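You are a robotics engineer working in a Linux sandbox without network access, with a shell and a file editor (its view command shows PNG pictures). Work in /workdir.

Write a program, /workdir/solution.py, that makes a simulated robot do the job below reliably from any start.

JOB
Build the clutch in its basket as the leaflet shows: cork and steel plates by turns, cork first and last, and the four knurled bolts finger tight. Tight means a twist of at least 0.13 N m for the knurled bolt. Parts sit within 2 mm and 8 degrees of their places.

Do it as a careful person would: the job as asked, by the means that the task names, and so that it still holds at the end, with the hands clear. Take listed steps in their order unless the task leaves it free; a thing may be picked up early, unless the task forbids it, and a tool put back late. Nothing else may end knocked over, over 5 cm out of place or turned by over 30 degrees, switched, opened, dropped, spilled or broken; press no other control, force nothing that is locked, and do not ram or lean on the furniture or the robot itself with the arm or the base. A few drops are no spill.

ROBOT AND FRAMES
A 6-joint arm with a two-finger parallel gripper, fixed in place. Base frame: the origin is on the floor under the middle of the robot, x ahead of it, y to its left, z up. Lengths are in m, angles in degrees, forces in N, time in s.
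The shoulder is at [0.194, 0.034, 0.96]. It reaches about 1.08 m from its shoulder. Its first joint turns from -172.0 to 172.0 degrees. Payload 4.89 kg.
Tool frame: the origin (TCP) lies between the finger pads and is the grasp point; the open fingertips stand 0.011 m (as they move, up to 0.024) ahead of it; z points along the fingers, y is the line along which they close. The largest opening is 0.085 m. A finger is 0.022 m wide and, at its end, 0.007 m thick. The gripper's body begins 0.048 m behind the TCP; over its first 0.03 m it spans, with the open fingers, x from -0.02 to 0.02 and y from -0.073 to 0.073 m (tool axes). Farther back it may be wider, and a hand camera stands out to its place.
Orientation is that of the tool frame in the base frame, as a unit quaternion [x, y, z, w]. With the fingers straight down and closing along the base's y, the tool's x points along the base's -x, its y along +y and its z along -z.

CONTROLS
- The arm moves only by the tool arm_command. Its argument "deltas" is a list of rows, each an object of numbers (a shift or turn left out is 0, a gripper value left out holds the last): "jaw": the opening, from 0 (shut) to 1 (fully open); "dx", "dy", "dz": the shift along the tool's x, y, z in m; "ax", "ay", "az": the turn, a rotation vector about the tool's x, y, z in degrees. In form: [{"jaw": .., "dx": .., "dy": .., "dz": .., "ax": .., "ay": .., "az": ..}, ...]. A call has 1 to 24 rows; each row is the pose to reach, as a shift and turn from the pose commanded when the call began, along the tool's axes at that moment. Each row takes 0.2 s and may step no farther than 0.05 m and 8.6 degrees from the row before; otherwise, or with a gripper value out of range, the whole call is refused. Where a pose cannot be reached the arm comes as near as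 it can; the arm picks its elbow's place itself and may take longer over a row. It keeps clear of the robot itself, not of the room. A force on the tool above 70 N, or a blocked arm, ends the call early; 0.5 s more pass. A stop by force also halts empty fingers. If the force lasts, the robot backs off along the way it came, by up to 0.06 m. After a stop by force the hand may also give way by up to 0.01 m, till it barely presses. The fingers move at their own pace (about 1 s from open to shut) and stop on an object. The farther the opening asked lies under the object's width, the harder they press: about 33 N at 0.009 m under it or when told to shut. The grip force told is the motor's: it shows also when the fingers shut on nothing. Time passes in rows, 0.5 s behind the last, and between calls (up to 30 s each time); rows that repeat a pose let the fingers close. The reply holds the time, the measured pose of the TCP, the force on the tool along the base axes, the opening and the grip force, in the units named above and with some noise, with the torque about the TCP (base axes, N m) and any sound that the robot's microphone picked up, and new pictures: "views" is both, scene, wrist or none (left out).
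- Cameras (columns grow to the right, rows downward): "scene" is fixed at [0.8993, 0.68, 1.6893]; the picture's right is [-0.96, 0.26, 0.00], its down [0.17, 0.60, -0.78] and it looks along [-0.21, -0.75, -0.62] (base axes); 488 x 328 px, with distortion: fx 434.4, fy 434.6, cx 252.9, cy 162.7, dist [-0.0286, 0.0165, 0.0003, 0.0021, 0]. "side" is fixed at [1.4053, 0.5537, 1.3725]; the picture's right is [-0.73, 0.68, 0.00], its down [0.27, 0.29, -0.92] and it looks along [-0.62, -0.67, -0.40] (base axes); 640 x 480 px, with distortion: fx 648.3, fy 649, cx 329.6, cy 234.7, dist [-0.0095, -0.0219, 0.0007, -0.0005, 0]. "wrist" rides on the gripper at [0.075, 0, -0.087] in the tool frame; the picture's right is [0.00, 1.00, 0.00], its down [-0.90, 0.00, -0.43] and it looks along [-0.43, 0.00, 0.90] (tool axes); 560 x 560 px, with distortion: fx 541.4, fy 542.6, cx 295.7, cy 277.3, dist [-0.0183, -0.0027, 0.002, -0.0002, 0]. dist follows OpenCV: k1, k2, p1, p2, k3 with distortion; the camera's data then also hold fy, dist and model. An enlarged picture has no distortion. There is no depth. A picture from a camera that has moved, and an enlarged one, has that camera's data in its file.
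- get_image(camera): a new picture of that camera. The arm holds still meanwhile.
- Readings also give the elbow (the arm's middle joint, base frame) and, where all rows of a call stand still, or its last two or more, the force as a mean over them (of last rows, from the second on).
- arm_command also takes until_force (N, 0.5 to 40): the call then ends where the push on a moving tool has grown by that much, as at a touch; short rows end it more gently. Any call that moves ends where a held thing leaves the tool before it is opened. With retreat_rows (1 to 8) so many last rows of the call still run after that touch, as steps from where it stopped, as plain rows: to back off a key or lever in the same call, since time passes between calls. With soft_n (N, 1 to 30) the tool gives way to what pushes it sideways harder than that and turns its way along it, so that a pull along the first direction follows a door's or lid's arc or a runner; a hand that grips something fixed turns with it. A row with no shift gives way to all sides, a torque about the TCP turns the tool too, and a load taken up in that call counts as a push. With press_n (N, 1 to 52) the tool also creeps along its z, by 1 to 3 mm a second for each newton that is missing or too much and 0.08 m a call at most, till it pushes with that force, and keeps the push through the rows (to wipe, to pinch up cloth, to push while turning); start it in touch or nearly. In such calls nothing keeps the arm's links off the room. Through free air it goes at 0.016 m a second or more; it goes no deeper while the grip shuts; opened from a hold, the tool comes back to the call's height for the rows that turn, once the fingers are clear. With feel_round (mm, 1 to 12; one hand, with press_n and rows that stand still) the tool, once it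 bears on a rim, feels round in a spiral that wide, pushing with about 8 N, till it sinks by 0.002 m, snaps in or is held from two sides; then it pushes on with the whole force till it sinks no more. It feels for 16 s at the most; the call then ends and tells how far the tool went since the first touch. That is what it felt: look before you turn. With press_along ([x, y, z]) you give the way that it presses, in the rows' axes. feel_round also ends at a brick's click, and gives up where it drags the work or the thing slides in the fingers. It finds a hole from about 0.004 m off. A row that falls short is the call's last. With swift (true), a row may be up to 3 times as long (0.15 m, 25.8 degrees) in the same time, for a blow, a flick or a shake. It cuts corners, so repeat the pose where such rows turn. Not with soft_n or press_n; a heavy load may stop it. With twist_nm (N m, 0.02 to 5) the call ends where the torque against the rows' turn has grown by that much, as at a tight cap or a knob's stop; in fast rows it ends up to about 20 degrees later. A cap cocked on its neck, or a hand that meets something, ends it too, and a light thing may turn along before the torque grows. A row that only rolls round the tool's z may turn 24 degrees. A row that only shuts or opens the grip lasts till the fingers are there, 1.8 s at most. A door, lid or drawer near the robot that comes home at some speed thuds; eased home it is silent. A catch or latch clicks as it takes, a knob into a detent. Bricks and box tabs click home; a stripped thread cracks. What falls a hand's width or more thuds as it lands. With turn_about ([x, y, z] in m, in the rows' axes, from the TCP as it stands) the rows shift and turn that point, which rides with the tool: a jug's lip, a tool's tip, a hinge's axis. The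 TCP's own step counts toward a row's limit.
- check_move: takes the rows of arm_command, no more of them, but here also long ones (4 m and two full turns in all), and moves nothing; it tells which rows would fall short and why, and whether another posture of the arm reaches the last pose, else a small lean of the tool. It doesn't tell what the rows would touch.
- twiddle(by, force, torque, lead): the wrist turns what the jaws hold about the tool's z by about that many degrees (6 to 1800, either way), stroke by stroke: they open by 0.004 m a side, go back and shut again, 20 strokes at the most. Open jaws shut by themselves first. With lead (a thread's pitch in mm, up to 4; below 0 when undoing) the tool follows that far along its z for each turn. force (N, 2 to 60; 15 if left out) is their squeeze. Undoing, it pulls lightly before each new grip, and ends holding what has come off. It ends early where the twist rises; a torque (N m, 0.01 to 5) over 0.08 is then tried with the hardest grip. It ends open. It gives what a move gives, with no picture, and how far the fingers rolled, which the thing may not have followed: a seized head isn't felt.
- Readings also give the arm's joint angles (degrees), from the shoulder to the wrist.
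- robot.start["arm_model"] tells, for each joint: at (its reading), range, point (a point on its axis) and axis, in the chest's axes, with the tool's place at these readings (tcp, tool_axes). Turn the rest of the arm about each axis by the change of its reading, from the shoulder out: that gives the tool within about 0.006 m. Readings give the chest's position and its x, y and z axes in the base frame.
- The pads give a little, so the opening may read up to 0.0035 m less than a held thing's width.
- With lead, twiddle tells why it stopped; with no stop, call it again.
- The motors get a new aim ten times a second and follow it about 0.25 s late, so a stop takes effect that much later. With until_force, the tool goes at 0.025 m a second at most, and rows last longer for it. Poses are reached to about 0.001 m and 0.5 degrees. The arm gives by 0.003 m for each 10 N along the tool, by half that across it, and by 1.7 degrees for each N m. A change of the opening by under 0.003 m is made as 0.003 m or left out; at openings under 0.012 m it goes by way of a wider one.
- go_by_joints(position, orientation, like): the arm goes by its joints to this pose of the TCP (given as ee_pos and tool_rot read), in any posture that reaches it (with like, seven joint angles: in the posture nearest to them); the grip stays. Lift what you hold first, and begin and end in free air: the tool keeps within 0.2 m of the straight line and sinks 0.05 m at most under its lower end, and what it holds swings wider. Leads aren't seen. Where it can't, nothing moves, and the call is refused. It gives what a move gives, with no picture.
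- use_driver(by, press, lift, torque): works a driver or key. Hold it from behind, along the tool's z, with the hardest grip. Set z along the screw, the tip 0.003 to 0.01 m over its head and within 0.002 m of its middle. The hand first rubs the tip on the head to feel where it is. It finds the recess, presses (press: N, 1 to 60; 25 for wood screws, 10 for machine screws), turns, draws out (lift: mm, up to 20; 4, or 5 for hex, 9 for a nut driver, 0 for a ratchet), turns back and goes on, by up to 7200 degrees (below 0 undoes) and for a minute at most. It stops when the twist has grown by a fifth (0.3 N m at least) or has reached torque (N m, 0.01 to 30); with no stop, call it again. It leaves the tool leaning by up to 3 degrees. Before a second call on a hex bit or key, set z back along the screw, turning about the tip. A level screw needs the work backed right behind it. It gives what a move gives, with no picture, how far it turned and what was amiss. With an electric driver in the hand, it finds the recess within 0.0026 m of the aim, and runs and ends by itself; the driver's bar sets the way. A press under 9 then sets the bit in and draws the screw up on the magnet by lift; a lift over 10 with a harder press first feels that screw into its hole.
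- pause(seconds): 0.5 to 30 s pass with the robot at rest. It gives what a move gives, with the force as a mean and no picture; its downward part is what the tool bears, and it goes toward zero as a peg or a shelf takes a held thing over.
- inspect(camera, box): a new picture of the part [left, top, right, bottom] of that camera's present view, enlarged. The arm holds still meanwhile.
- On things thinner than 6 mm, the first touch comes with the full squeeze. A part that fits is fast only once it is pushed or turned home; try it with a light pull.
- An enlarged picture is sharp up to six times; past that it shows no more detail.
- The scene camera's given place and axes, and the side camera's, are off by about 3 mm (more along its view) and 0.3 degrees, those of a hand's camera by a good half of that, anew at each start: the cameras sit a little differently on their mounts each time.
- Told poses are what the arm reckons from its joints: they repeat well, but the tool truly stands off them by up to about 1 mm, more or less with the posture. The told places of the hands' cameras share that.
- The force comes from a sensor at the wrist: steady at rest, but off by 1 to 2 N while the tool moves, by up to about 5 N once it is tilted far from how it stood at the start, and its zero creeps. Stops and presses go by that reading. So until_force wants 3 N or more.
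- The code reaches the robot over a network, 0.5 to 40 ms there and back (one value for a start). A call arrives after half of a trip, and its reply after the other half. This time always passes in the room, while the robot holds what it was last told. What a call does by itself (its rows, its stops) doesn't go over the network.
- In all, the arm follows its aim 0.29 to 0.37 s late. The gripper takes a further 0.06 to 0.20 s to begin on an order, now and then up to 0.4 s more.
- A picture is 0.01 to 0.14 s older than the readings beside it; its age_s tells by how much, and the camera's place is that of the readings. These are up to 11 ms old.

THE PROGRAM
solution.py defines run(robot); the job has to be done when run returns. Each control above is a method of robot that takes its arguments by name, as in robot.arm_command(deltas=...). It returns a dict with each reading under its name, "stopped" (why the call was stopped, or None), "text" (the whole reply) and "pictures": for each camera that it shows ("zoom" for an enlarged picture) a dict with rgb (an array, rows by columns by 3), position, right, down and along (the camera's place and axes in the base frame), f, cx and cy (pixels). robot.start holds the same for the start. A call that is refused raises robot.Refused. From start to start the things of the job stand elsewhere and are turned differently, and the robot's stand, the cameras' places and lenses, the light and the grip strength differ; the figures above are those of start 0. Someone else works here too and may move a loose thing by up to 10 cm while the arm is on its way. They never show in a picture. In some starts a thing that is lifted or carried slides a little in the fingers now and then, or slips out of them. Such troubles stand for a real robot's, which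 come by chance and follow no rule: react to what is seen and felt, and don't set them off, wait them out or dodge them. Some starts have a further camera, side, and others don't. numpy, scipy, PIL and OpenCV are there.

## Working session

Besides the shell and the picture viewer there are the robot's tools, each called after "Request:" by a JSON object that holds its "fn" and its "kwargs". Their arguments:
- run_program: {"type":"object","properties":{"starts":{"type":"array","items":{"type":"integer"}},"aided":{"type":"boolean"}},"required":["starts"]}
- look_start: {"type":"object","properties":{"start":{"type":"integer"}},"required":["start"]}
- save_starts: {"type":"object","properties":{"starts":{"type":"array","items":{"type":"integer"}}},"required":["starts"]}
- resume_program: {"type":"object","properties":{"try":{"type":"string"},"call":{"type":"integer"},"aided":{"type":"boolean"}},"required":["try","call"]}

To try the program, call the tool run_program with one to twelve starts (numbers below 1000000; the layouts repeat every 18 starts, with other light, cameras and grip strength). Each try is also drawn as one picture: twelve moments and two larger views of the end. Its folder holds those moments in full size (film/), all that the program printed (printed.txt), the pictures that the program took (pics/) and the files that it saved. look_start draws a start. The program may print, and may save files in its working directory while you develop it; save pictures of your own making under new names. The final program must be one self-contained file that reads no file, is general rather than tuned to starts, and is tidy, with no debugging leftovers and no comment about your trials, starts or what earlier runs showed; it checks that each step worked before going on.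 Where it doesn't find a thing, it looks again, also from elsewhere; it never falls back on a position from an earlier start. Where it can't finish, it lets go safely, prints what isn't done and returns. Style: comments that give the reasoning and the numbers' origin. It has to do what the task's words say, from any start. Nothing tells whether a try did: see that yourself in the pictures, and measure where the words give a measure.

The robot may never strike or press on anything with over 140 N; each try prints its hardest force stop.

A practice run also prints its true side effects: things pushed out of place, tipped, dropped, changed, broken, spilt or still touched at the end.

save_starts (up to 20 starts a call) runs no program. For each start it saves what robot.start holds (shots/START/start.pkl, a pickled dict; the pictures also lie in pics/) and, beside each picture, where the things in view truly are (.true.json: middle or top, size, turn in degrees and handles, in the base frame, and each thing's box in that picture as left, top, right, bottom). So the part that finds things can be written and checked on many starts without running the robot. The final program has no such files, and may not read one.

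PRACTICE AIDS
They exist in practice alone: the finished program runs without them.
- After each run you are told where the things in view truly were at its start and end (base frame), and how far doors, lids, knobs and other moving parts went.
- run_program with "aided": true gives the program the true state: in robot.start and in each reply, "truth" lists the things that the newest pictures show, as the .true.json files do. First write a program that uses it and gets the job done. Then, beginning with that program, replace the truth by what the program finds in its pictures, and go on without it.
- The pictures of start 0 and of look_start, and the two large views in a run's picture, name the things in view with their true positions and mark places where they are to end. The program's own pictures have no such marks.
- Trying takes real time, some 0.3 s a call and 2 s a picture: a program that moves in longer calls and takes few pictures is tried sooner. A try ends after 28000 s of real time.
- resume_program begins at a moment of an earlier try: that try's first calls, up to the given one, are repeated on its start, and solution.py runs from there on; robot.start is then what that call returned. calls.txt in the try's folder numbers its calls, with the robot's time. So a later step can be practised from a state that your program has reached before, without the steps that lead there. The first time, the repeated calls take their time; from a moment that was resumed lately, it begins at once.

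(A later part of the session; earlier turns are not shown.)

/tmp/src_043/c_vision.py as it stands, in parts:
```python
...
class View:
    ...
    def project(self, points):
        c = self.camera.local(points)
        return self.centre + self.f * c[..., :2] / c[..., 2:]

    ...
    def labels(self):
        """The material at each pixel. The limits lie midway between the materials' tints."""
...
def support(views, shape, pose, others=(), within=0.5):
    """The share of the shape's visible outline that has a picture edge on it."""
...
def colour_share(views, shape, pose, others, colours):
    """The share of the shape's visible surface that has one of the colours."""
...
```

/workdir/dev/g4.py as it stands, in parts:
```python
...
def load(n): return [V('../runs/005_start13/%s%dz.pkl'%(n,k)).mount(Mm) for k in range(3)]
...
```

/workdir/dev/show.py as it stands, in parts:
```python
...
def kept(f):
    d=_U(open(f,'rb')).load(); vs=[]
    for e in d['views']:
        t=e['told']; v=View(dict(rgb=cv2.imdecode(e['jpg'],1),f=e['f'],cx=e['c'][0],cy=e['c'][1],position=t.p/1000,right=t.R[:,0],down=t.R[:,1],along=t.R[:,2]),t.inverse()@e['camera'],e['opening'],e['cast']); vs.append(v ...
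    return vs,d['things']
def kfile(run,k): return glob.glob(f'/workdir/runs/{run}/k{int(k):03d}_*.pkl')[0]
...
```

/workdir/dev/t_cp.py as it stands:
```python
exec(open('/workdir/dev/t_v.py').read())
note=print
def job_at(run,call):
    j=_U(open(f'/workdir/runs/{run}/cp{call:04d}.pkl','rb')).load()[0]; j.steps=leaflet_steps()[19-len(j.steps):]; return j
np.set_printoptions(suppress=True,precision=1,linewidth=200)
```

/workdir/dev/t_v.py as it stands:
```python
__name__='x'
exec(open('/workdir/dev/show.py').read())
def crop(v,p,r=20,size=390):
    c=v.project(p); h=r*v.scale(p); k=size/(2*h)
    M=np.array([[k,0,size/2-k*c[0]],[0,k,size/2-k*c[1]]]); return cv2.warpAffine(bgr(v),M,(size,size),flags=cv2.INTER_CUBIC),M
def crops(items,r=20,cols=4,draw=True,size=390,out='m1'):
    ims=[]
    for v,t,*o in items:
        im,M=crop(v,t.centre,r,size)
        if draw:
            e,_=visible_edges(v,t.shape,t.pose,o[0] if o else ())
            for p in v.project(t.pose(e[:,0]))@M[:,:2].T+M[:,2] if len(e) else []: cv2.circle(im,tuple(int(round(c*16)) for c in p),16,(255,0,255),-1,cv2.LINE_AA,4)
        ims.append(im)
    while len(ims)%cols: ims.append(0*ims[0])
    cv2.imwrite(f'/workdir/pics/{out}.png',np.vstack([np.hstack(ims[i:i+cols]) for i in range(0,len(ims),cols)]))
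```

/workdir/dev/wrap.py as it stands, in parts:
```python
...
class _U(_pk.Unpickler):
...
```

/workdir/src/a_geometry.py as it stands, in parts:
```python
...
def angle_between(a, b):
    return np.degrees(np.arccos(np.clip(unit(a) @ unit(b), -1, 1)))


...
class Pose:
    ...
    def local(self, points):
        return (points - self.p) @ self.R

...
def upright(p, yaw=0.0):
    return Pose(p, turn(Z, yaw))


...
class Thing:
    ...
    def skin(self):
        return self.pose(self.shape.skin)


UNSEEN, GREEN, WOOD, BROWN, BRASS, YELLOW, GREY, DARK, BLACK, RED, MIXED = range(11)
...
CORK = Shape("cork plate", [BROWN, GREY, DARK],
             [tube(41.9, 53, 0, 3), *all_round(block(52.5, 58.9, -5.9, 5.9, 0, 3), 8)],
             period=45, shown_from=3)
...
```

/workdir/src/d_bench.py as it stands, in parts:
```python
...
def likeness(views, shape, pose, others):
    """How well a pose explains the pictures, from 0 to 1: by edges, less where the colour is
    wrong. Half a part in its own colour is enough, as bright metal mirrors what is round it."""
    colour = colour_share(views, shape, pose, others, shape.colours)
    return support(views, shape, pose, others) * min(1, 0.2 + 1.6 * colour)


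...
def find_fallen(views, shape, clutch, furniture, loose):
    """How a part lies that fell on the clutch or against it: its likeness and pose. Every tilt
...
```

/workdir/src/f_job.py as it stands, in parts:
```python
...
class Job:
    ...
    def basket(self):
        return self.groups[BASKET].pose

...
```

View /workdir/pics/m1.png

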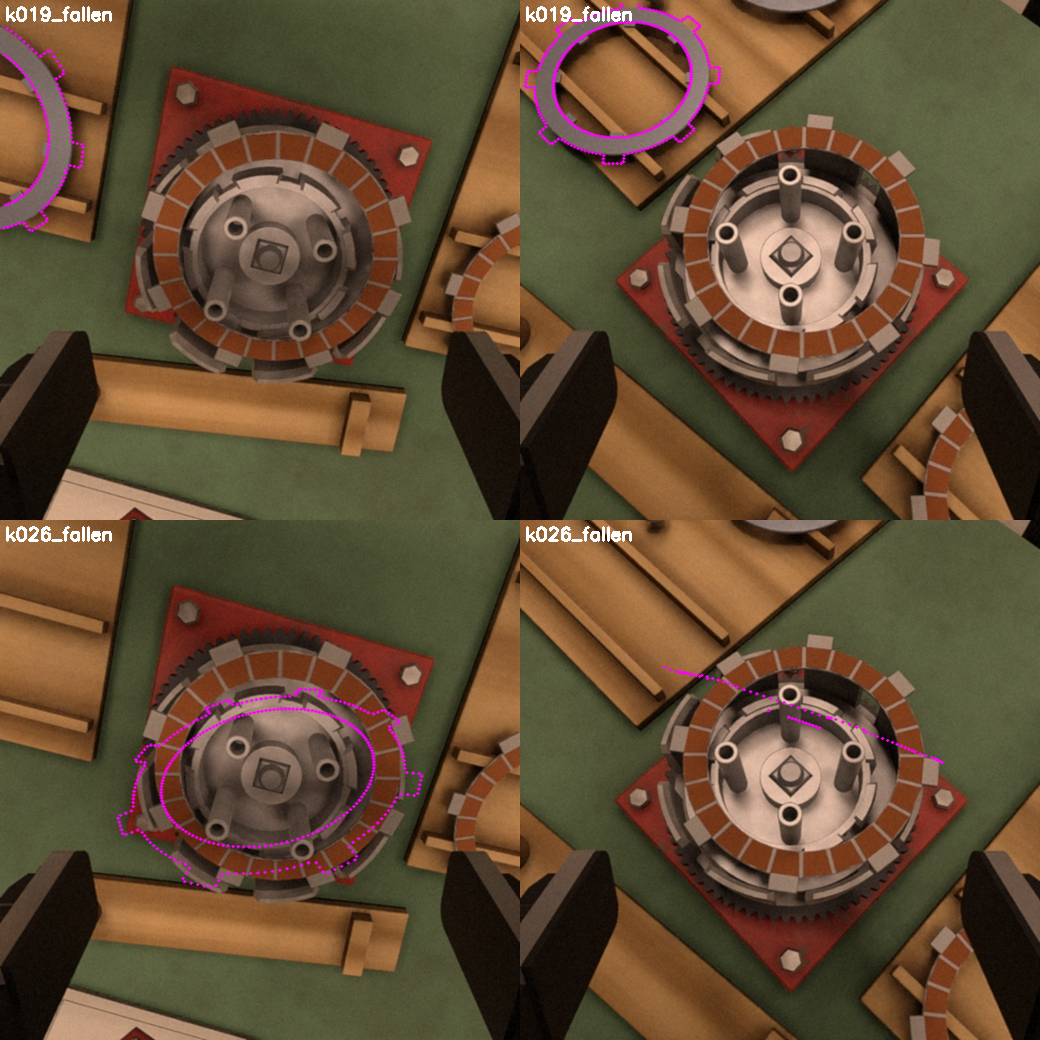

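```bash
cd /workdir && export OMP_NUM_THREADS=1 && cat > /tmp/t3.py <<'EOF'
exec(open('/workdir/dev/t_cp.py').read())
note=lambda *a:0
job=job_at('046_start8',110)
views,_=kept(kfile('046_start8',19))
true=upright([523.5,-449.5,job.basket.p[2]+67.5],-143)
p=settled(views,CORK,true,job.clutch); print(job.basket.local(p.p),angle_between(p.axis,Z),likeness(views,CORK,p,job.clutch),support(views,CORK,p,job.clutch),colour_share(views,CORK,p,job.clutch,[BROWN]))
for v in views:
    pts=v.project(p(CORK.skin[:400])); l=v.labels[tuple(np.rint(pts).astype(int).T[::-1])]; print(np.bincount(l,minlength=11), v.cast)
_s=settled
def settled(views,shape,pose,others):
    out=_s(views,shape,pose,others); print(job.basket.local(pose(shape.middle)),round(angle_between(pose.axis,Z)),'->',job.basket.local(out(shape.middle)),round(angle_between(out.axis,Z)),round(likeness(views,shape,out,others),2)); return out
print(find_fallen(views,CORK,job.clutch,job.furniture,job.loose)[0])
EOF
python3 /tmp/t3.py; cat > /tmp/t4.py <<'EOF'
exec(open('/workdir/dev/t_v.py').read())
import collections
d=collections.defaultdict(list)
for run in sorted(glob.glob('/workdir/runs/04[46]_*')+glob.glob('/workdir/runs/028_*')):
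    for f in sorted(glob.glob(run+'/k0[0-4]*_*.pkl')):
        tag=f.split('_')[-1][:-4]
        if tag=='survey' and 'k001' not in f or tag=='aim': continue
        raw=_U(open(f,'rb')).load()
        if not any(t.shape is CORK for t in raw['things']): continue
        vs,ts=kept(f)
        for t in ts:
            if t.shape is CORK:
                w=vs if tag!='survey' else sorted(vs,key=lambda v:np.linalg.norm(v.project(t.centre)-v.centre))[:2]
                if support(w,CORK,t.pose)>0.5: d[tag].append((round(colour_share(w,CORK,t.pose,(),[BROWN]),2),f[14:-4]))
for k,v in d.items(): print(k,len(v),np.percentile([x[0] for x in v],[5,25,50,95]),sorted(v)[:6])
EOF
python3 /tmp/t4.py
```

```text
survey 80 [0.7395 0.78   0.8    0.84  ] [(0.72, '028_start32/k001_survey'), (0.72, '028_start32/k001_survey'), (0.72, '046_start11/k001_survey'), (0.73, '028_start32/k001_survey'), (0.74, '028_start32/k001_survey'), (0.75, '044_start38/k001_survey')]
study 75 [0.68  0.69  0.71  0.753] [(0.66, '046_start11/k024_study'), (0.67, '028_start32/k022_study'), (0.68, '028_start28/k032_study'), (0.68, '028_start32/k012_study'), (0.68, '028_start32/k032_study'), (0.68, '028_start32/k045_study')]
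hover 74 [0.6    0.63   0.64   0.6935] [(0.56, '044_start38/k013_hover'), (0.59, '044_start38/k043_hover'), (0.59, '046_start11/k025_hover'), (0.6, '028_start31/k034_hover'), (0.6, '044_start37/k013_hover'), (0.6, '044_start43/k045_hover')]
seat 69 [0.216 0.57  0.62  0.66 ] [(0.0, '044_start37/k039_seat'), (0.0, '044_start37/k044_seat'), (0.0, '044_start37/k049_seat'), (0.0, '044_start42/k047_seat'), (0.54, '028_start23/k016_seat'), (0.55, '028_start32/k016_seat')]
fallen 4 [0.663  0.675  0.68   0.7395] [(0.66, '046_start11/k023_fallen'), (0.68, '046_start10/k023_fallen'), (0.68, '046_start9/k020_fallen'), (0.75, '046_start8/k034_fallen')]Traceback (most recent call last):
  File "/tmp/t3.py", line 3, in <module>
    job=job_at('046_start8',110)
  File "<string>", line 4, in job_at
AttributeError: Can't get attribute 'Refused' on <module 'x' from '/tmp/t3.py'>
```

```bash
cd /workdir && export OMP_NUM_THREADS=1 && sed -i '2a class Refused(Exception): pass' dev/t_cp.py && python3 /tmp/t3.py 2>&1 | head -40
```

```text
[ 6.6 -1.2 66.1] 3.4670864063819176 0.8067085422617141 0.8067085422617141 0.6816479400749064
[  0   0   0 279   1   0  57  36   6   0  21] [ 0.2 -0.2  4.5]
[  0   3   1 267   0   0  76  12  10   2  29] [ 0.2 -0.2  4.5]
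[-6.4 -0.4 55.8] 17 -> [-7.7  2.8 56.2] 21 0.23
[-4.2 -2.6 55.8] 8 -> [-6.4 -1.4 55.9] 14 0.16
[-6.4 -0.4 55.4] 17 -> [-6.5 -1.6 54.8] 22 0.2
[-10.6  -4.7  54.7] 17 -> [-10.2  -4.5  52.3] 16 0.18
[-6.4 -0.4 54.3] 17 -> [-7.2  2.4 51.5] 19 0.19
[-12.7 -19.6  79.6] 57 -> [-12.8 -18.8  77.8] 57 0.17
[19.  46.3 82.6] 67 -> [16.9 44.2 81.6] 68 0.15
[-19.  -21.7  84.7] 67 -> [-19.  -21.4  85.4] 68 0.16
[-10.5 -21.7  80.6] 57 -> [ -9.4 -22.1  81.2] 57 0.17
[-25.4  -6.9  86.2] 67 -> [-25.3  -6.3  87.3] 67 0.25
[ -4.2 -11.   88.5] 57 -> [-4.6 -9.6 85.2] 57 0.15
[16.9 18.7 75.8] 47 -> [18.  19.8 73.1] 49 0.14
[16.9 18.7 71.6] 47 -> [16.  18.7 70. ] 47 0.15
[19.1 -4.6 82.3] 67 -> [18.6 -3.8 84.3] 67 0.23
[19.  50.5 73.1] 67 -> [17.7 48.5 74.6] 68 0.16
[21.1 52.7 59.4] 67 -> [24.4 51.9 60.9] 67 0.16
[ 14.4 156.6  21.3] 8 -> [ 15.5 160.6  15.2] 4 0.32
[ 16.6 158.7  18.6] 0 -> [ 15.5 160.9  16.6] 1 0.45
[-46.6 -28.1  57.7] 67 -> [-46.  -27.8  57.2] 68 0.13
[ 19.2 -47.1  78.8] 77 -> [ 21.8 -48.7  73.3] 77 0.18
[ 14.4 156.6  22.3] 8 -> [ 15.4 160.9  16.6] 1 0.45
[-53.  -21.8  48.7] 67 -> [-49.8 -21.8  49.5] 68 0.12
[21.1 48.4 56.2] 67 -> [21.6 47.2 60.4] 68 0.14
[ 14.4 160.8  14.5] 8 -> [ 14.2 161.   15.2] 4 0.28
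[10.5 50.5 51.2] 57 -> [12.4 51.8 53.3] 54 0.15
[12.6 61.1 45.4] 57 -> [12.4 61.2 46.9] 57 0.15
[18.6 -3.8 84.3] 67 -> [18.8 -3.3 83.7] 67 0.22
[-25.3  -6.3  87.3] 67 -> [-25.2  -7.   87.6] 67 0.22
[ 14.2 161.   15.2] 4 -> [ 15.5 161.   16.5] 1 0.46
[ 15.5 160.6  15.2] 4 -> [ 15.5 160.9  16.6] 1 0.44
[ 15.4 160.9  16.6] 1 -> [ 15.5 160.9  16.6] 1 0.46
[ 15.5 160.9  16.6] 1 -> [ 15.5 161.   16.5] 1 0.44
[ 15.5 160.9  16.6] 1 -> [ 15.5 161.1  16.4] 1 0.47
[ 15.5 160.9  16.6] 1 -> [ 15.5 161.   16.5] 1 0.46
[ 15.5 161.   16.5] 1 -> [ 15.5 161.1  16.3] 1 0.46
0.4713737428347099
```

```bash
cd /workdir && ls && wc -l src/* && cat src/a_geometry.py
```

```text
dev
pics
runs
shots
solution.py
src
start0
   336 src/a_geometry.py
   236 src/b_arm.py
   290 src/c_vision.py
   340 src/d_bench.py
   248 src/e_plan.py
   618 src/f_job.py
    12 src/z_run.py
  2080 total
"""Builds the clutch in its basket, in the leaflet's order: thrust washer, hub, cork and steel
plates by turns (cork first and last), pressure plate, thrust button, four springs, four bolts.

Every part is found by fitting a model of its edges to pictures of the hand camera, is measured
once more between the fingers just before it goes in, and is looked at after it was let go.

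Lengths are in mm and angles in degrees; only the calls to the robot are in metres.
"""
import collections
import contextlib
import copy
import functools
import itertools
import operator

import cv2
import numpy as np
from scipy import ndimage
from scipy.spatial import cKDTree
from scipy.spatial.transform import Rotation

cv2.setNumThreads(1)

# --------------------------------------------------------------------------------------------
# Poses
# --------------------------------------------------------------------------------------------

X, Y, Z = np.eye(3)
first = operator.itemgetter(0)


def unit(v):
    return v / np.maximum(np.linalg.norm(v, axis=-1, keepdims=True), 1e-9)


def turn(axis, angle=1.0):
    """The rotation by so many degrees about an axis (or by a rotation vector alone)."""
    return cv2.Rodrigues(np.radians(np.asarray(axis, float) * angle))[0]


def turn_vector(R):
    return Rotation.from_matrix(R).as_rotvec(degrees=True)


def heading(angle):
    return np.array([np.cos(np.radians(angle)), np.sin(np.radians(angle)), 0.0])


def bearing(v):
    return np.degrees(np.arctan2(v[1], v[0]))


def angle_between(a, b):
    return np.degrees(np.arccos(np.clip(unit(a) @ unit(b), -1, 1)))


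def swing(a, b):
    """The shortest rotation that takes direction a to direction b."""
    axis = np.cross(a, b)
    return turn(unit(axis) if np.linalg.norm(axis) > 1e-9 else X, angle_between(a, b))


def wrap(angle, period=360.0):
    return (angle + period / 2) % period - period / 2


def level_distance(a, b):
    return float(np.hypot(a[0] - b[0], a[1] - b[1]))


class Pose:
    """A place p with axes R; calling it takes points from its own frame to the outer one."""

    def __init__(self, p=(0, 0, 0), R=np.eye(3)):
        self.p, self.R = np.array(p, float), R

    def __call__(self, points):
        return np.asarray(points, float) @ self.R.T + self.p

    def __matmul__(self, other):
        return Pose(self(other.p), self.R @ other.R)

    def __add__(self, shift):
        return Pose(self.p + shift, self.R)

    def inverse(self):
        return Pose(-self.p @ self.R, self.R.T)

    def local(self, points):
        return (points - self.p) @ self.R

    def turned(self, R, about):
        return Pose(about + R @ (self.p - about), R @ self.R)

    @property
    def axis(self):
        return self.R[:, 2]

    @property
    def yaw(self):
        return bearing(self.R[:, 0])


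def upright(p, yaw=0.0):
    return Pose(p, turn(Z, yaw))


# --------------------------------------------------------------------------------------------
# Shapes
# --------------------------------------------------------------------------------------------
# A body is a grid of points (corners of a cross-section by stations along a sweep) that closes
# on itself in both directions.

def revolved(section, at=(0, 0), stations=72):
    """The body that a cross-section of (radius, height) corners sweeps round an upright axis."""
    r, z = np.array(section, float).T[:, :, None]
    a = np.linspace(0, 2 * np.pi, stations, endpoint=False)
    return np.stack([at[0] + r * np.cos(a), at[1] + r * np.sin(a), z + 0 * a], -1)


def tube(inner, outer, foot, top, at=(0, 0), stations=72):
    return revolved([(inner, foot), (outer, foot), (outer, top), (inner, top)], at, stations)


def capped(grid):
    """Closes an open sweep by drawing each end together in its middle."""
    ends = [np.broadcast_to(grid[:, [i]].mean(0), grid[:, :1].shape) for i in (0, -1)]
    return np.concatenate([ends[0], grid, ends[1]], 1)


def block(x0, x1, y0, y1, foot, top):
    corners = [(x0, foot), (x1, foot), (x1, top), (x0, top)]
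    return capped(np.array([[(x, y, z) for y in (y0, y1)] for x, z in corners], float))


def between_slots(section):
    """An eighth of a wall with slots every 45 degrees; corners are (radius, height, half slot)."""
    r, z, half = np.array(section, float).T[:, :, None]
    edge = np.arcsin(half / r)
    a = edge + np.linspace(0, 1, 9) * (np.pi / 4 - 2 * edge)
    return capped(np.stack([r * np.cos(a), r * np.sin(a), z + 0 * a], -1))


def all_round(body, count):
    return [body @ turn(Z, 360 * i / count).T for i in range(count)]


def patch_points(grid, spacing):
    """Points all over the faces of a body."""
    corners = [grid, np.roll(grid, -1, 0), np.roll(grid, -1, 1), np.roll(grid, (-1, -1), (0, 1))]
    points = []
    for a, b, c, d in zip(*corners):
        u = np.linspace(0, 1, int(np.linalg.norm(b - a, axis=1).max() / spacing) + 2)
        v = np.linspace(0, 1, int(np.linalg.norm([c - a, d - b], axis=2).max() / spacing) + 2)
        u, v = u[:, None, None, None], v[:, None, None]
        points.append(((1 - v) * (a + u * (b - a)) + v * (c + u * (d - c))).reshape(-1, 3))
    return np.concatenate(points)


def edge_samples(grid, spacing):
    """Rows of (point, direction, normal of one face, normal of the other) along a body's edges."""
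    across, along = np.roll(grid, -1, 0), np.roll(grid, -1, 1)
    area = np.cross(np.roll(across, -1, 1) - grid, along - across)
    normal = unit(area) * np.sign((area * grid).sum())
    rows = []
    for end, axis in ((along, 0), (across, 1)):
        a, b, n, m = (v.reshape(-1, 3) for v in (grid, end, normal, np.roll(normal, 1, axis)))
        length = np.linalg.norm(b - a, axis=1)
        real = (length > 0.1) & (abs(n).sum(1) > 0.5) & (abs(m).sum(1) > 0.5)
        for i in np.flatnonzero(real & ((n * m).sum(1) < 0.99999)):
            count = max(1, round(length[i] / spacing))
            for t in (np.arange(count) + 0.5) / count:
                rows.append([a[i] + t * (b[i] - a[i]), (b[i] - a[i]) / length[i], n[i], m[i]])
    return np.array(rows)


class Shape:
    """A rigid thing's edges (to find it in pictures) and volume (what it hides and blocks).

    `period` is the turn about its axis after which it looks the same, 0 for a round thing.
    `plain` bodies add volume but no edges; `holes` are bores right through. Edges below
    `shown_from` don't count: the narrow sides of plates and boards lie in shadow or mirror it.
    """

    def __init__(self, name, colours, bodies, period=0, plain=(), holes=(), shown_from=0):
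        self.name, self.colours, self.period = name, colours, period
        corners = np.concatenate([b.reshape(-1, 3) for b in [*bodies, *plain]])
        self.radius = np.hypot(corners[:, 0], corners[:, 1]).max()
        self.height = corners[:, 2].max()
        self.middle = Z * self.height / 2

        # None of the shapes has a gap along its axis, so two height maps hold the volume.
        self.cell = max(self.radius / 130, 0.2)
        self.size = 2 * int(self.radius / self.cell) + 5
        self.foot = np.full(self.size ** 2, np.inf)
        self.top = -self.foot
        for body in [*bodies, *plain]:
            points = patch_points(body, 0.65 * self.cell)
            np.minimum.at(self.foot, self.cell_of(points), points[:, 2])
            np.maximum.at(self.top, self.cell_of(points), points[:, 2])
        for hole in holes:
            self.top[self.cell_of(patch_points(hole, 0.65 * self.cell))] = -np.inf

        spacing = float(np.clip(self.radius / 25, 0.8, 3.0))
        edges = np.concatenate([edge_samples(body, spacing) for body in bodies])
        point, _, n, m = edges.transpose(1, 0, 2)
        # Where bodies join, an edge of one lies in the face of the other and doesn't show.
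        out = min(2 * self.cell, 1.5)
        buried = self.holds(point + out * (n - 0.4 * m)) | self.holds(point + out * (m - 0.4 * n))
        edges = edges[~buried & (point[:, 2] > shown_from - 0.1)]
        # A bore's wall faces inward.
        inward = np.array([[1, 1, 1], [1, 1, 1], [-1, -1, 1], [-1, -1, 1]])
        self.edges = np.concatenate([edges, *[edge_samples(h, spacing) * inward for h in holes]])

        self.mesh = float(np.clip(self.radius / 25, 1.5, max(2.5, self.height / 25)))
        skin = np.concatenate([patch_points(b, 0.8 * self.mesh) for b in [*bodies, *plain]])
        self.skin = skin[np.unique(np.round(skin / self.mesh), axis=0, return_index=True)[1]]
        for hole in holes:
            self.skin = self.skin[np.isfinite(self.top[self.cell_of(self.skin)])]
        # In random order, so that the first few are a fair sample.
        self.edges, self.skin = map(np.random.default_rng(0).permutation, (self.edges, self.skin))

    def cell_of(self, points):
        ij = np.rint(points[..., :2] / self.cell).astype(int) + self.size // 2
        ij = np.clip(ij, 0, self.size - 1)
        return ij[..., 0] * self.size + ij[..., 1]

    def holds(self, points):
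        cell, z = self.cell_of(points), points[..., 2]
        return (z > self.foot[cell]) & (z < self.top[cell])

    def blocks(self, rays):
        """Which rays (rows of points) pass through it, also between two of their points."""
        middle, half = (rays[:, 1:] + rays[:, :-1]) / 2, abs(np.diff(rays[..., 2])) / 2
        cell, z = self.cell_of(middle), middle[..., 2]
        return ((z + half > self.foot[cell]) & (z - half < self.top[cell])).any(1)

    def carrying(self, things, shown):
        """This shape with upright things on it, as one. Only those of the `shown` shapes add
        their edges; the others sit too loosely to be measured by."""
        whole = copy.copy(self)
        across = self.cell * (np.arange(self.size) - self.size // 2)
        cells = np.array(list(itertools.product(across, across, [0])))
        for thing in things:
            shape, pose = thing.shape, thing.pose
            cell = shape.cell_of(pose.local(cells))
            whole.foot = np.minimum(whole.foot, shape.foot[cell] + pose.p[2])
            whole.top = np.maximum(whole.top, shape.top[cell] + pose.p[2])
            whole.skin = np.concatenate([whole.skin, thing.skin])
            if shape in shown:
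                edges = shape.edges @ pose.R.T + np.outer([1, 0, 0, 0], pose.p)
                whole.edges = np.concatenate([whole.edges, edges])
        point, _, n, m = whole.edges.transpose(1, 0, 2)
        whole.edges = whole.edges[~whole.holds(point + 2 * self.cell * unit(n + m))]
        whole.edges, whole.skin = map(np.random.default_rng(0).permutation, (whole.edges, whole.skin))
        return whole


class Thing:
    def __init__(self, shape, pose, sure=1.0):
        self.shape, self.pose, self.sure = shape, pose, sure

    @property
    def centre(self):
        return self.pose(self.shape.middle)

    @property
    def skin(self):
        return self.pose(self.shape.skin)


UNSEEN, GREEN, WOOD, BROWN, BRASS, YELLOW, GREY, DARK, BLACK, RED, MIXED = range(11)

# All dimensions were measured in close pictures taken from several sides. A shape's origin is
# the middle of its foot, as it stands in the finished clutch.
POSTS = [26.0 * heading(45 + 90 * i) for i in range(4)]
POST_TOP, FLANGE = 48.0, 4.0
BASE_SIDE = 139.4
BASKET_FLOOR, BASKET_RIM = 33.6, 67.5
BOARD_TOP, RAIL_TOP = 8.0, 18.0

BASKET = Shape(
    "basket", [GREY, DARK, RED, BLACK],
    [block(-69.7, 69.7, -69.7, 69.7, 0, 7.3), tube(0, 58.55, 22, BASKET_FLOOR),
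     block(-6.9, 6.9, -6.9, 6.9, BASKET_FLOOR, 53),
     revolved([(0, 53), (6.6, 53), (4.5, 56.9), (0, 56.9)], stations=36),
     *all_round(between_slots([(54.5, BASKET_FLOOR, 6.63), (58.55, BASKET_FLOOR, 6.63),
                               (58.55, 63, 6.63), (58.55, BASKET_RIM, 9.4),
                               (56.4, BASKET_RIM, 9.4), (54.5, 63, 6.63)]), 8)],
    period=90, plain=[tube(0, 67, 7.3, 22)])
WASHER = Shape("thrust washer", [BRASS, YELLOW], [tube(9.95, 17.8, 0, 2)], shown_from=2)
HUB = Shape(
    "hub", [GREY, DARK],
    [tube(33.1, 52.4, 0, FLANGE), tube(33.1, 36.7, FLANGE, 24),
     *all_round(between_slots([(36.7, FLANGE, 4.25), (40.5, FLANGE, 4.25), (40.5, 20.5, 4.25),
                               (39, 24, 6.2), (36.7, 24, 6.2)]), 8),
     *all_round(block(7.25, 9, -7.25, 7.25, 0, 15.5), 4),
     *[tube(3.1, 4.9, FLANGE, POST_TOP, at, 24) for at in POSTS]],
    period=90, plain=[tube(10.3, 33.1, 0, FLANGE), tube(9, 14.2, FLANGE, 15.6)])
CORK = Shape("cork plate", [BROWN, GREY, DARK],
             [tube(41.9, 53, 0, 3), *all_round(block(52.5, 58.9, -5.9, 5.9, 0, 3), 8)],
             period=45, shown_from=3)
STEEL = Shape("steel plate", [GREY, DARK],
              [tube(41.4, 52.4, 0, 2), *all_round(block(38.3, 42, -3.5, 3.5, 0, 2), 8)],
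              period=45, shown_from=2)
PRESSURE_PLATE = Shape("pressure plate", [BRASS, YELLOW],
                       [tube(0, 52.45, 0, 4), tube(5, 11.35, 4, 15.5, stations=48)], 90,
                       holes=[tube(0, 5.7, 0, 4, at, 32) for at in POSTS])
STEM = 11.0
BUTTON = Shape("thrust button", [GREY, DARK, BLACK],
               [revolved([(0, 0), (3.6, 0), (4.6, 1), (4.6, STEM), (0, STEM)], stations=36),
                revolved([(0, STEM), (8.5, STEM), (8.5, 18.2), (8.2, 18.9), (7.5, 19.2), (0, 21.2)], stations=48)])
# A coil of round wire shows the outline of a tube with rounded ends.
SPRING = Shape("spring", [YELLOW, BRASS], [revolved(
    [1.17 * heading(a)[:2] + (6.88, z) for z, start in ((21.9, 0), (1.9, 180))
     for a in start + np.linspace(0, 180, 7)], stations=48)])
# An M6 bolt drops 8 mm into its post; six turns then bring its head down on the spring.
HEAD, SHANK, LEAD_IN, THREAD, PITCH = 18.0, 16.0, 8.0, 6.0, 1.0
BOLT = Shape("bolt", [BLACK, DARK],
             [revolved([(0, 0), (1.8, 0), (2.95, 1.2), (2.95, SHANK), (0, SHANK)], stations=24),
              revolved([(0, SHANK), (8.3, SHANK), (9, 17.2), (9, 25.8), (8.3, 27), (0, 27)], stations=48)])


def board(length, width, fittings, period=180):
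    plank = block(-length / 2, length / 2, -width / 2, width / 2, 0, BOARD_TOP)
    return Shape("board", [WOOD], [plank, *fittings], period, shown_from=BOARD_TOP)


RACK = board(280, 240, [block(-138, 138, y - 3, y + 3, BOARD_TOP, RAIL_TOP) for y in (-98, -46, 46, 98)])
WASHER_BOARD = board(229, 44, [block(-90.5, -78.5, -20, 20, BOARD_TOP, RAIL_TOP),
                               tube(4.9, 11, BOARD_TOP, 28, (84.5, 0), 24)], period=360)
PEG_BOARD = board(200, 44, [tube(0, 3.8, BOARD_TOP, 18, (x, 0), 24) for x in (-75, -25, 25, 75)])
BOLT_BOARD = board(200, 44, [tube(3.2, 9.1, BOARD_TOP, 27, (x, 0), 24) for x in (-75, -25, 25, 75)])
# An A3 sheet that leans back by 27 degrees; its origin is the middle of its lower edge.
LEAFLET = Shape("leaflet", [GREY], [capped(np.array(
    [[(x, y, z) for y in (-212, 212)] for x, z in ((-160, 0), (0, 0), (-130, 270), (-140, 270))], float))])
```

```bash
cd /workdir && cat src/b_arm.py
```

```text
# --------------------------------------------------------------------------------------------
# The arm
# --------------------------------------------------------------------------------------------

OPEN = 85.0
REACH = 1080.0
# The hand camera in the tool frame (axes: right, down, along), as the task gives it.
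CAMERA_AXIS = unit(np.array([-0.4302, 0.0, 0.9027]))
CAMERA = Pose([74.8, 0, -86.7], np.array([Y, np.cross(CAMERA_AXIS, Y), CAMERA_AXIS]).T)
STRAIGHT_DOWN = 25.5  # the tool's lean at which the camera looks straight down


def fingertip(opening):
    """How far the tips stand ahead of the TCP: the fingers swing on links 57 mm long, which
    gives the task's 11 mm when open and 24 mm when nearly shut."""
    return np.sqrt(57.06 ** 2 - (opening / 2 - 5) ** 2) - 32


def tool_axes(side, lean=0.0):
    """Fingers down with the camera toward the bearing `side`; a lean raises the camera."""
    x = heading(side)
    return np.array([x, np.cross(-Z, x), -Z]).T @ turn(Y, lean)


class Kinematics:
    """Joint angles in closed form, for the posture that the arm starts in (elbow up)."""

    def __init__(self, start):
        model = start["arm_model"]
        chest = np.array(start["chest position"])
        point, axis = 1000 * (np.array(model["point"]) + chest), np.array(model["axis"])
        tcp = 1000 * (np.array(model["tcp"]) + chest)
        self.base = point[0]
        self.upper_arm = np.linalg.norm(np.cross(point[3] - point[1], axis[1]))
        self.forearm = np.linalg.norm(np.cross(point[4] - point[3], axis[1]))
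        self.offset = (point[5] - point[0]) @ axis[1]
        self.wrist = abs((tcp - point[5]) @ axis[5])
        self.hand = (tcp - point[5]) @ axis[6]
        self.low, self.high = np.delete(np.array(model["range"]), 2, 0).T  # one is a dummy

    def joints(self, tool):
        """The six angles for a tool pose. Beyond its reach, the arm points there stretched."""
        x, z = tool.R[:, 0], tool.axis
        w = tool.p - self.hand * z - self.base
        pan = bearing(w) - np.degrees(np.arcsin(min(1, self.offset / np.hypot(w[0], w[1]))))
        out, side = heading(pan), heading(pan + 90)
        link = unit(np.cross(z, side))
        far, high = (w - self.wrist * link) @ np.array([out, Z]).T
        bend = (far ** 2 + high ** 2 - self.upper_arm ** 2 - self.forearm ** 2) \
            / (2 * self.upper_arm * self.forearm)
        elbow = np.degrees(np.arccos(np.clip(bend, -1, 1)))
        lift = bearing([high, far]) - bearing(self.upper_arm * X + self.forearm * heading(elbow))
        pitch = bearing([link @ out, -link[2]])
        roll = bearing([-x @ link, -x @ np.cross(z, link)])
        return np.array([pan, lift, elbow, lift + elbow - pitch, angle_between(z, side), roll])

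    def axes(self, joints):
        pan, lift, elbow, wrist, yaw, roll = joints
        side = heading(pan + 90)
        link = turn(side, lift + elbow - wrist) @ heading(pan)
        z = turn(link, -yaw) @ side
        x = turn(z, roll) @ -link
        return np.array([x, np.cross(z, x), z]).T

    def allows(self, tool, spare=4):
        """Whether a pose is reached with so many degrees to spare: clear of the joints' ends,
        and of the stretched elbow and folded wrist, where small moves need large turns. The
        robot's mast ends the first joint's swing; those angles are 2 degrees past check_move's."""
        q = self.joints(tool)
        low = np.maximum(self.low, [np.interp(q[1], (20, 40, 50), (-109, -116, -129)), -180, 10, -180, 14, -180])
        high = np.minimum(self.high, [np.interp(q[1], (-10, 0), (84, 114)), 180, 180, 360, 166, 180])
        return (min((q - low).min(), (high - q).min()) > spare
                and level_distance(tool.p - self.hand * tool.axis, self.base) > 2 * self.offset)

    def housings(self, tool):
        """The middles of the wrist's three motor housings."""
        side = heading(self.joints(tool)[0] + 90)
        last = tool.p - self.hand * tool.axis
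        middle = last - self.wrist * unit(np.cross(tool.axis, side))
        return np.array([last, middle, middle - self.offset * side])

    def path(self, start, end, step=45.0):
        """Rows from one pose to another. The TCP goes straight; the tool turns as it would
        with evenly turning joints, so that it never meets the end of the last joint."""
        q0, q1 = self.joints(start), self.joints(end)
        whole = turn_vector(start.R.T @ end.R)
        if np.linalg.norm(whole) < 8 and abs(q1[5] - q0[5]) < 180:
            sweep, axes = np.linalg.norm(whole), lambda t: start.R @ turn(whole, t)
        else:
            def axes(t):
                return self.axes(q0 + t * (q1 - q0))
            sweep = 10 * max(np.linalg.norm(turn_vector(axes(t).T @ axes(t + 0.1)))
                             for t in np.arange(10) / 10)
        count = max(1, int(np.ceil(max(np.linalg.norm(end.p - start.p) / step, sweep / 8))))
        return [Pose(start.p + t * (end.p - start.p), axes(t))
                for t in np.arange(1, count + 1) / count]


class Arm:
    """Moves the tool and takes pictures.

    Rows count from the commanded pose, which the readings don't give, so it is carried along
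    in `aim`. `pose` is where the tool is known to be: it differs from the aim by up to a
    millimetre and half a degree, an error that stays as it is during short shifts.
    """

    def __init__(self, robot):
        self.robot = robot
        self.kinematics = Kinematics(robot.start)
        self.mount = Pose()  # the camera's true place relative to its told one
        self.cast = None  # the colour cast of the light, once it is known
        self.lens = {key: robot.start["pictures"]["wrist"][key] for key in ("f", "cx", "cy", "rgb")}
        self.adopt(robot.start)

    def adopt(self, reply):
        """Takes the pose from the readings, after a call that chose its own way."""
        self.reply = reply
        self.aim = self.pose = self.read_pose()

    def read_pose(self):
        return Pose(1000 * np.array(self.reply["ee_pos"]),
                    Rotation.from_quat(self.reply["tool_rot"]).as_matrix())

    @property
    def opening(self):
        return 1000 * self.reply["gripper_width"]

    def send(self, poses, opening=None, **options):
        """One call with these poses as rows; tells whether it ran to its end."""
        rows = []
        for pose in poses:
            step = self.aim.inverse() @ pose
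            row = dict(zip(("dx", "dy", "dz", "ax", "ay", "az"),
                           map(float, [*step.p / 1000, *turn_vector(step.R)])))
            if opening is not None:
                row["jaw"] = float(np.clip(opening / OPEN, 0, 1))
            rows.append(row)
        self.reply = self.robot.arm_command(deltas=rows, **options)
        before, end, there = self.aim, poses[-1], self.read_pose()
        if "until_force" in options:
            if self.reply["stopped"]:
                # The aim is left on the rows' line, as far along as the tool got.
                way = unit(end.p - before.p)
                end = before + way * ((there.p - self.pose.p) @ way)
        elif self.reply["stopped"] or np.linalg.norm(there.p - end.p) > 4 + np.linalg.norm(end.p - before.p) / 100:
            note("  SHORT", there.p - end.p, self.kinematics.joints(end), self.reply["stopped"])  #D
            self.adopt(self.reply)
            return False
        self.aim, self.pose = end, self.pose @ before.inverse() @ end
        return not self.reply["stopped"]

    def follow(self, poses, opening=None, **options):
        """Runs through any number of rows; 20 rows of 8 degrees stay under half a turn."""
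        return all(self.send(poses[i:i + 20], opening, **options) for i in range(0, len(poses), 20))

    def move(self, *corners, opening=None):
        """Through poses in free air. The arm lags, so it is given a row's time at each corner
        and two at the end."""
        rows = [self.aim]
        for corner in corners:
            rows += self.kinematics.path(rows[-1], corner) + [corner]
        done = self.follow(rows[1:] + rows[-1:], opening)
        self.pose = self.aim
        return done

    def shift(self, by, R=np.eye(3), step=12.0):
        """A short move, which keeps the known difference between aim and pose."""
        target = self.aim.turned(R, self.aim.p) + by
        return self.follow(self.kinematics.path(self.aim, target, step) + [target] * 2)

    def correct(self, target, point, slack):
        """A short move that brings the tool itself, rather than the aim, to a pose. Even a
        small turn leaves the arm up to a millimetre off, so an error of under `slack` degrees
        is left as it is, and only `point` (in the tool frame) is brought to its place."""
        R = target.R @ self.pose.R.T
        if np.linalg.norm(turn_vector(R)) < slack:
            return self.shift(target(point) - self.pose(point))
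        return self.shift(target.p - self.pose.p, R)

    def feel(self, by, force=4.0):
        """Shifts slowly until something pushes back; gives the length that is left."""
        target = self.pose.p + by
        rows = self.kinematics.path(self.aim, self.aim + by, 1.5)
        self.follow(rows + rows[-1:], until_force=force)
        return float((target - self.pose.p) @ unit(by))

    def grip(self, opening):
        self.send([self.aim] * 3, opening)

    def roll(self, angle, opening, sink=0.0):
        """Sets the fingers, then rolls about the tool's z while sinking along it. Such rows may
        turn 24 degrees each. Tells whether the call ran to its end."""
        count = int(np.ceil(abs(angle) / 24))
        rows = [{"jaw": opening / OPEN, "az": angle * i / count, "dz": sink * i / count / 1000}
                for i in range(count + 1)]
        self.adopt(self.robot.arm_command(deltas=rows))
        return not self.reply["stopped"]

    def look(self, at=None, radius=None):
        """A picture of the hand camera, enlarged on a ball round `at` if that is given."""
        if at is None:
            picture = self.robot.get_image(camera="wrist")["pictures"]["wrist"]
        else:
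            x, y, depth = (self.pose @ CAMERA @ self.mount).local(at)
            lens, size = self.lens, self.lens["rgb"].shape[0]
            half = np.clip(lens["f"] * radius / depth, size / 12, size / 2)  # six times at most
            u, v = np.clip([lens["cx"] + lens["f"] * x / depth, lens["cy"] + lens["f"] * y / depth],
                           half, size - half)
            box = [int(c) for c in (u - half, v - half, u + half, v + half)]
            picture = self.robot.inspect(camera="wrist", box=box)["pictures"]["zoom"]
        view = View(picture, self.mount, self.opening, self.cast)
        # The camera's told place is the finest reading of the tool's pose. The aim is drawn
        # toward it only slowly, which evens out the error of each single move.
        self.pose = view.tool
        error = turn_vector(self.pose.R @ self.aim.R.T)
        self.aim = Pose(self.aim.p + 0.5 * (self.pose.p - self.aim.p), turn(error, 0.1) @ self.aim.R)
        return view


def view_pose(target, distance, side, lean):
    """The tool pose from which the camera has a point in the middle of its picture."""
    R = tool_axes(side, lean)
    return Pose(target - R @ CAMERA(Z * distance), R)


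def finger_boxes(opening, spread=0.0):
    """The two fingers as boxes (low corner, high corner) in the tool frame: pad, the link
    behind it, and the knuckle. They take in the room for opening by `spread` to each side."""
    y, tip = opening / 2, fingertip(opening)
    one = np.array([[(-11, y, tip - 37.5), (11, y + 7, tip)],
                    [(-7.5, y + 7, tip - 38.5), (7.5, y + 13.5, tip - 3)],
                    [(-14, y + 1, tip - 70), (14, y + 31, tip - 38.5)]])
    one[:, 1, 1] += spread
    return np.concatenate([one, np.sort(one * [1, -1, 1], axis=1)])
```

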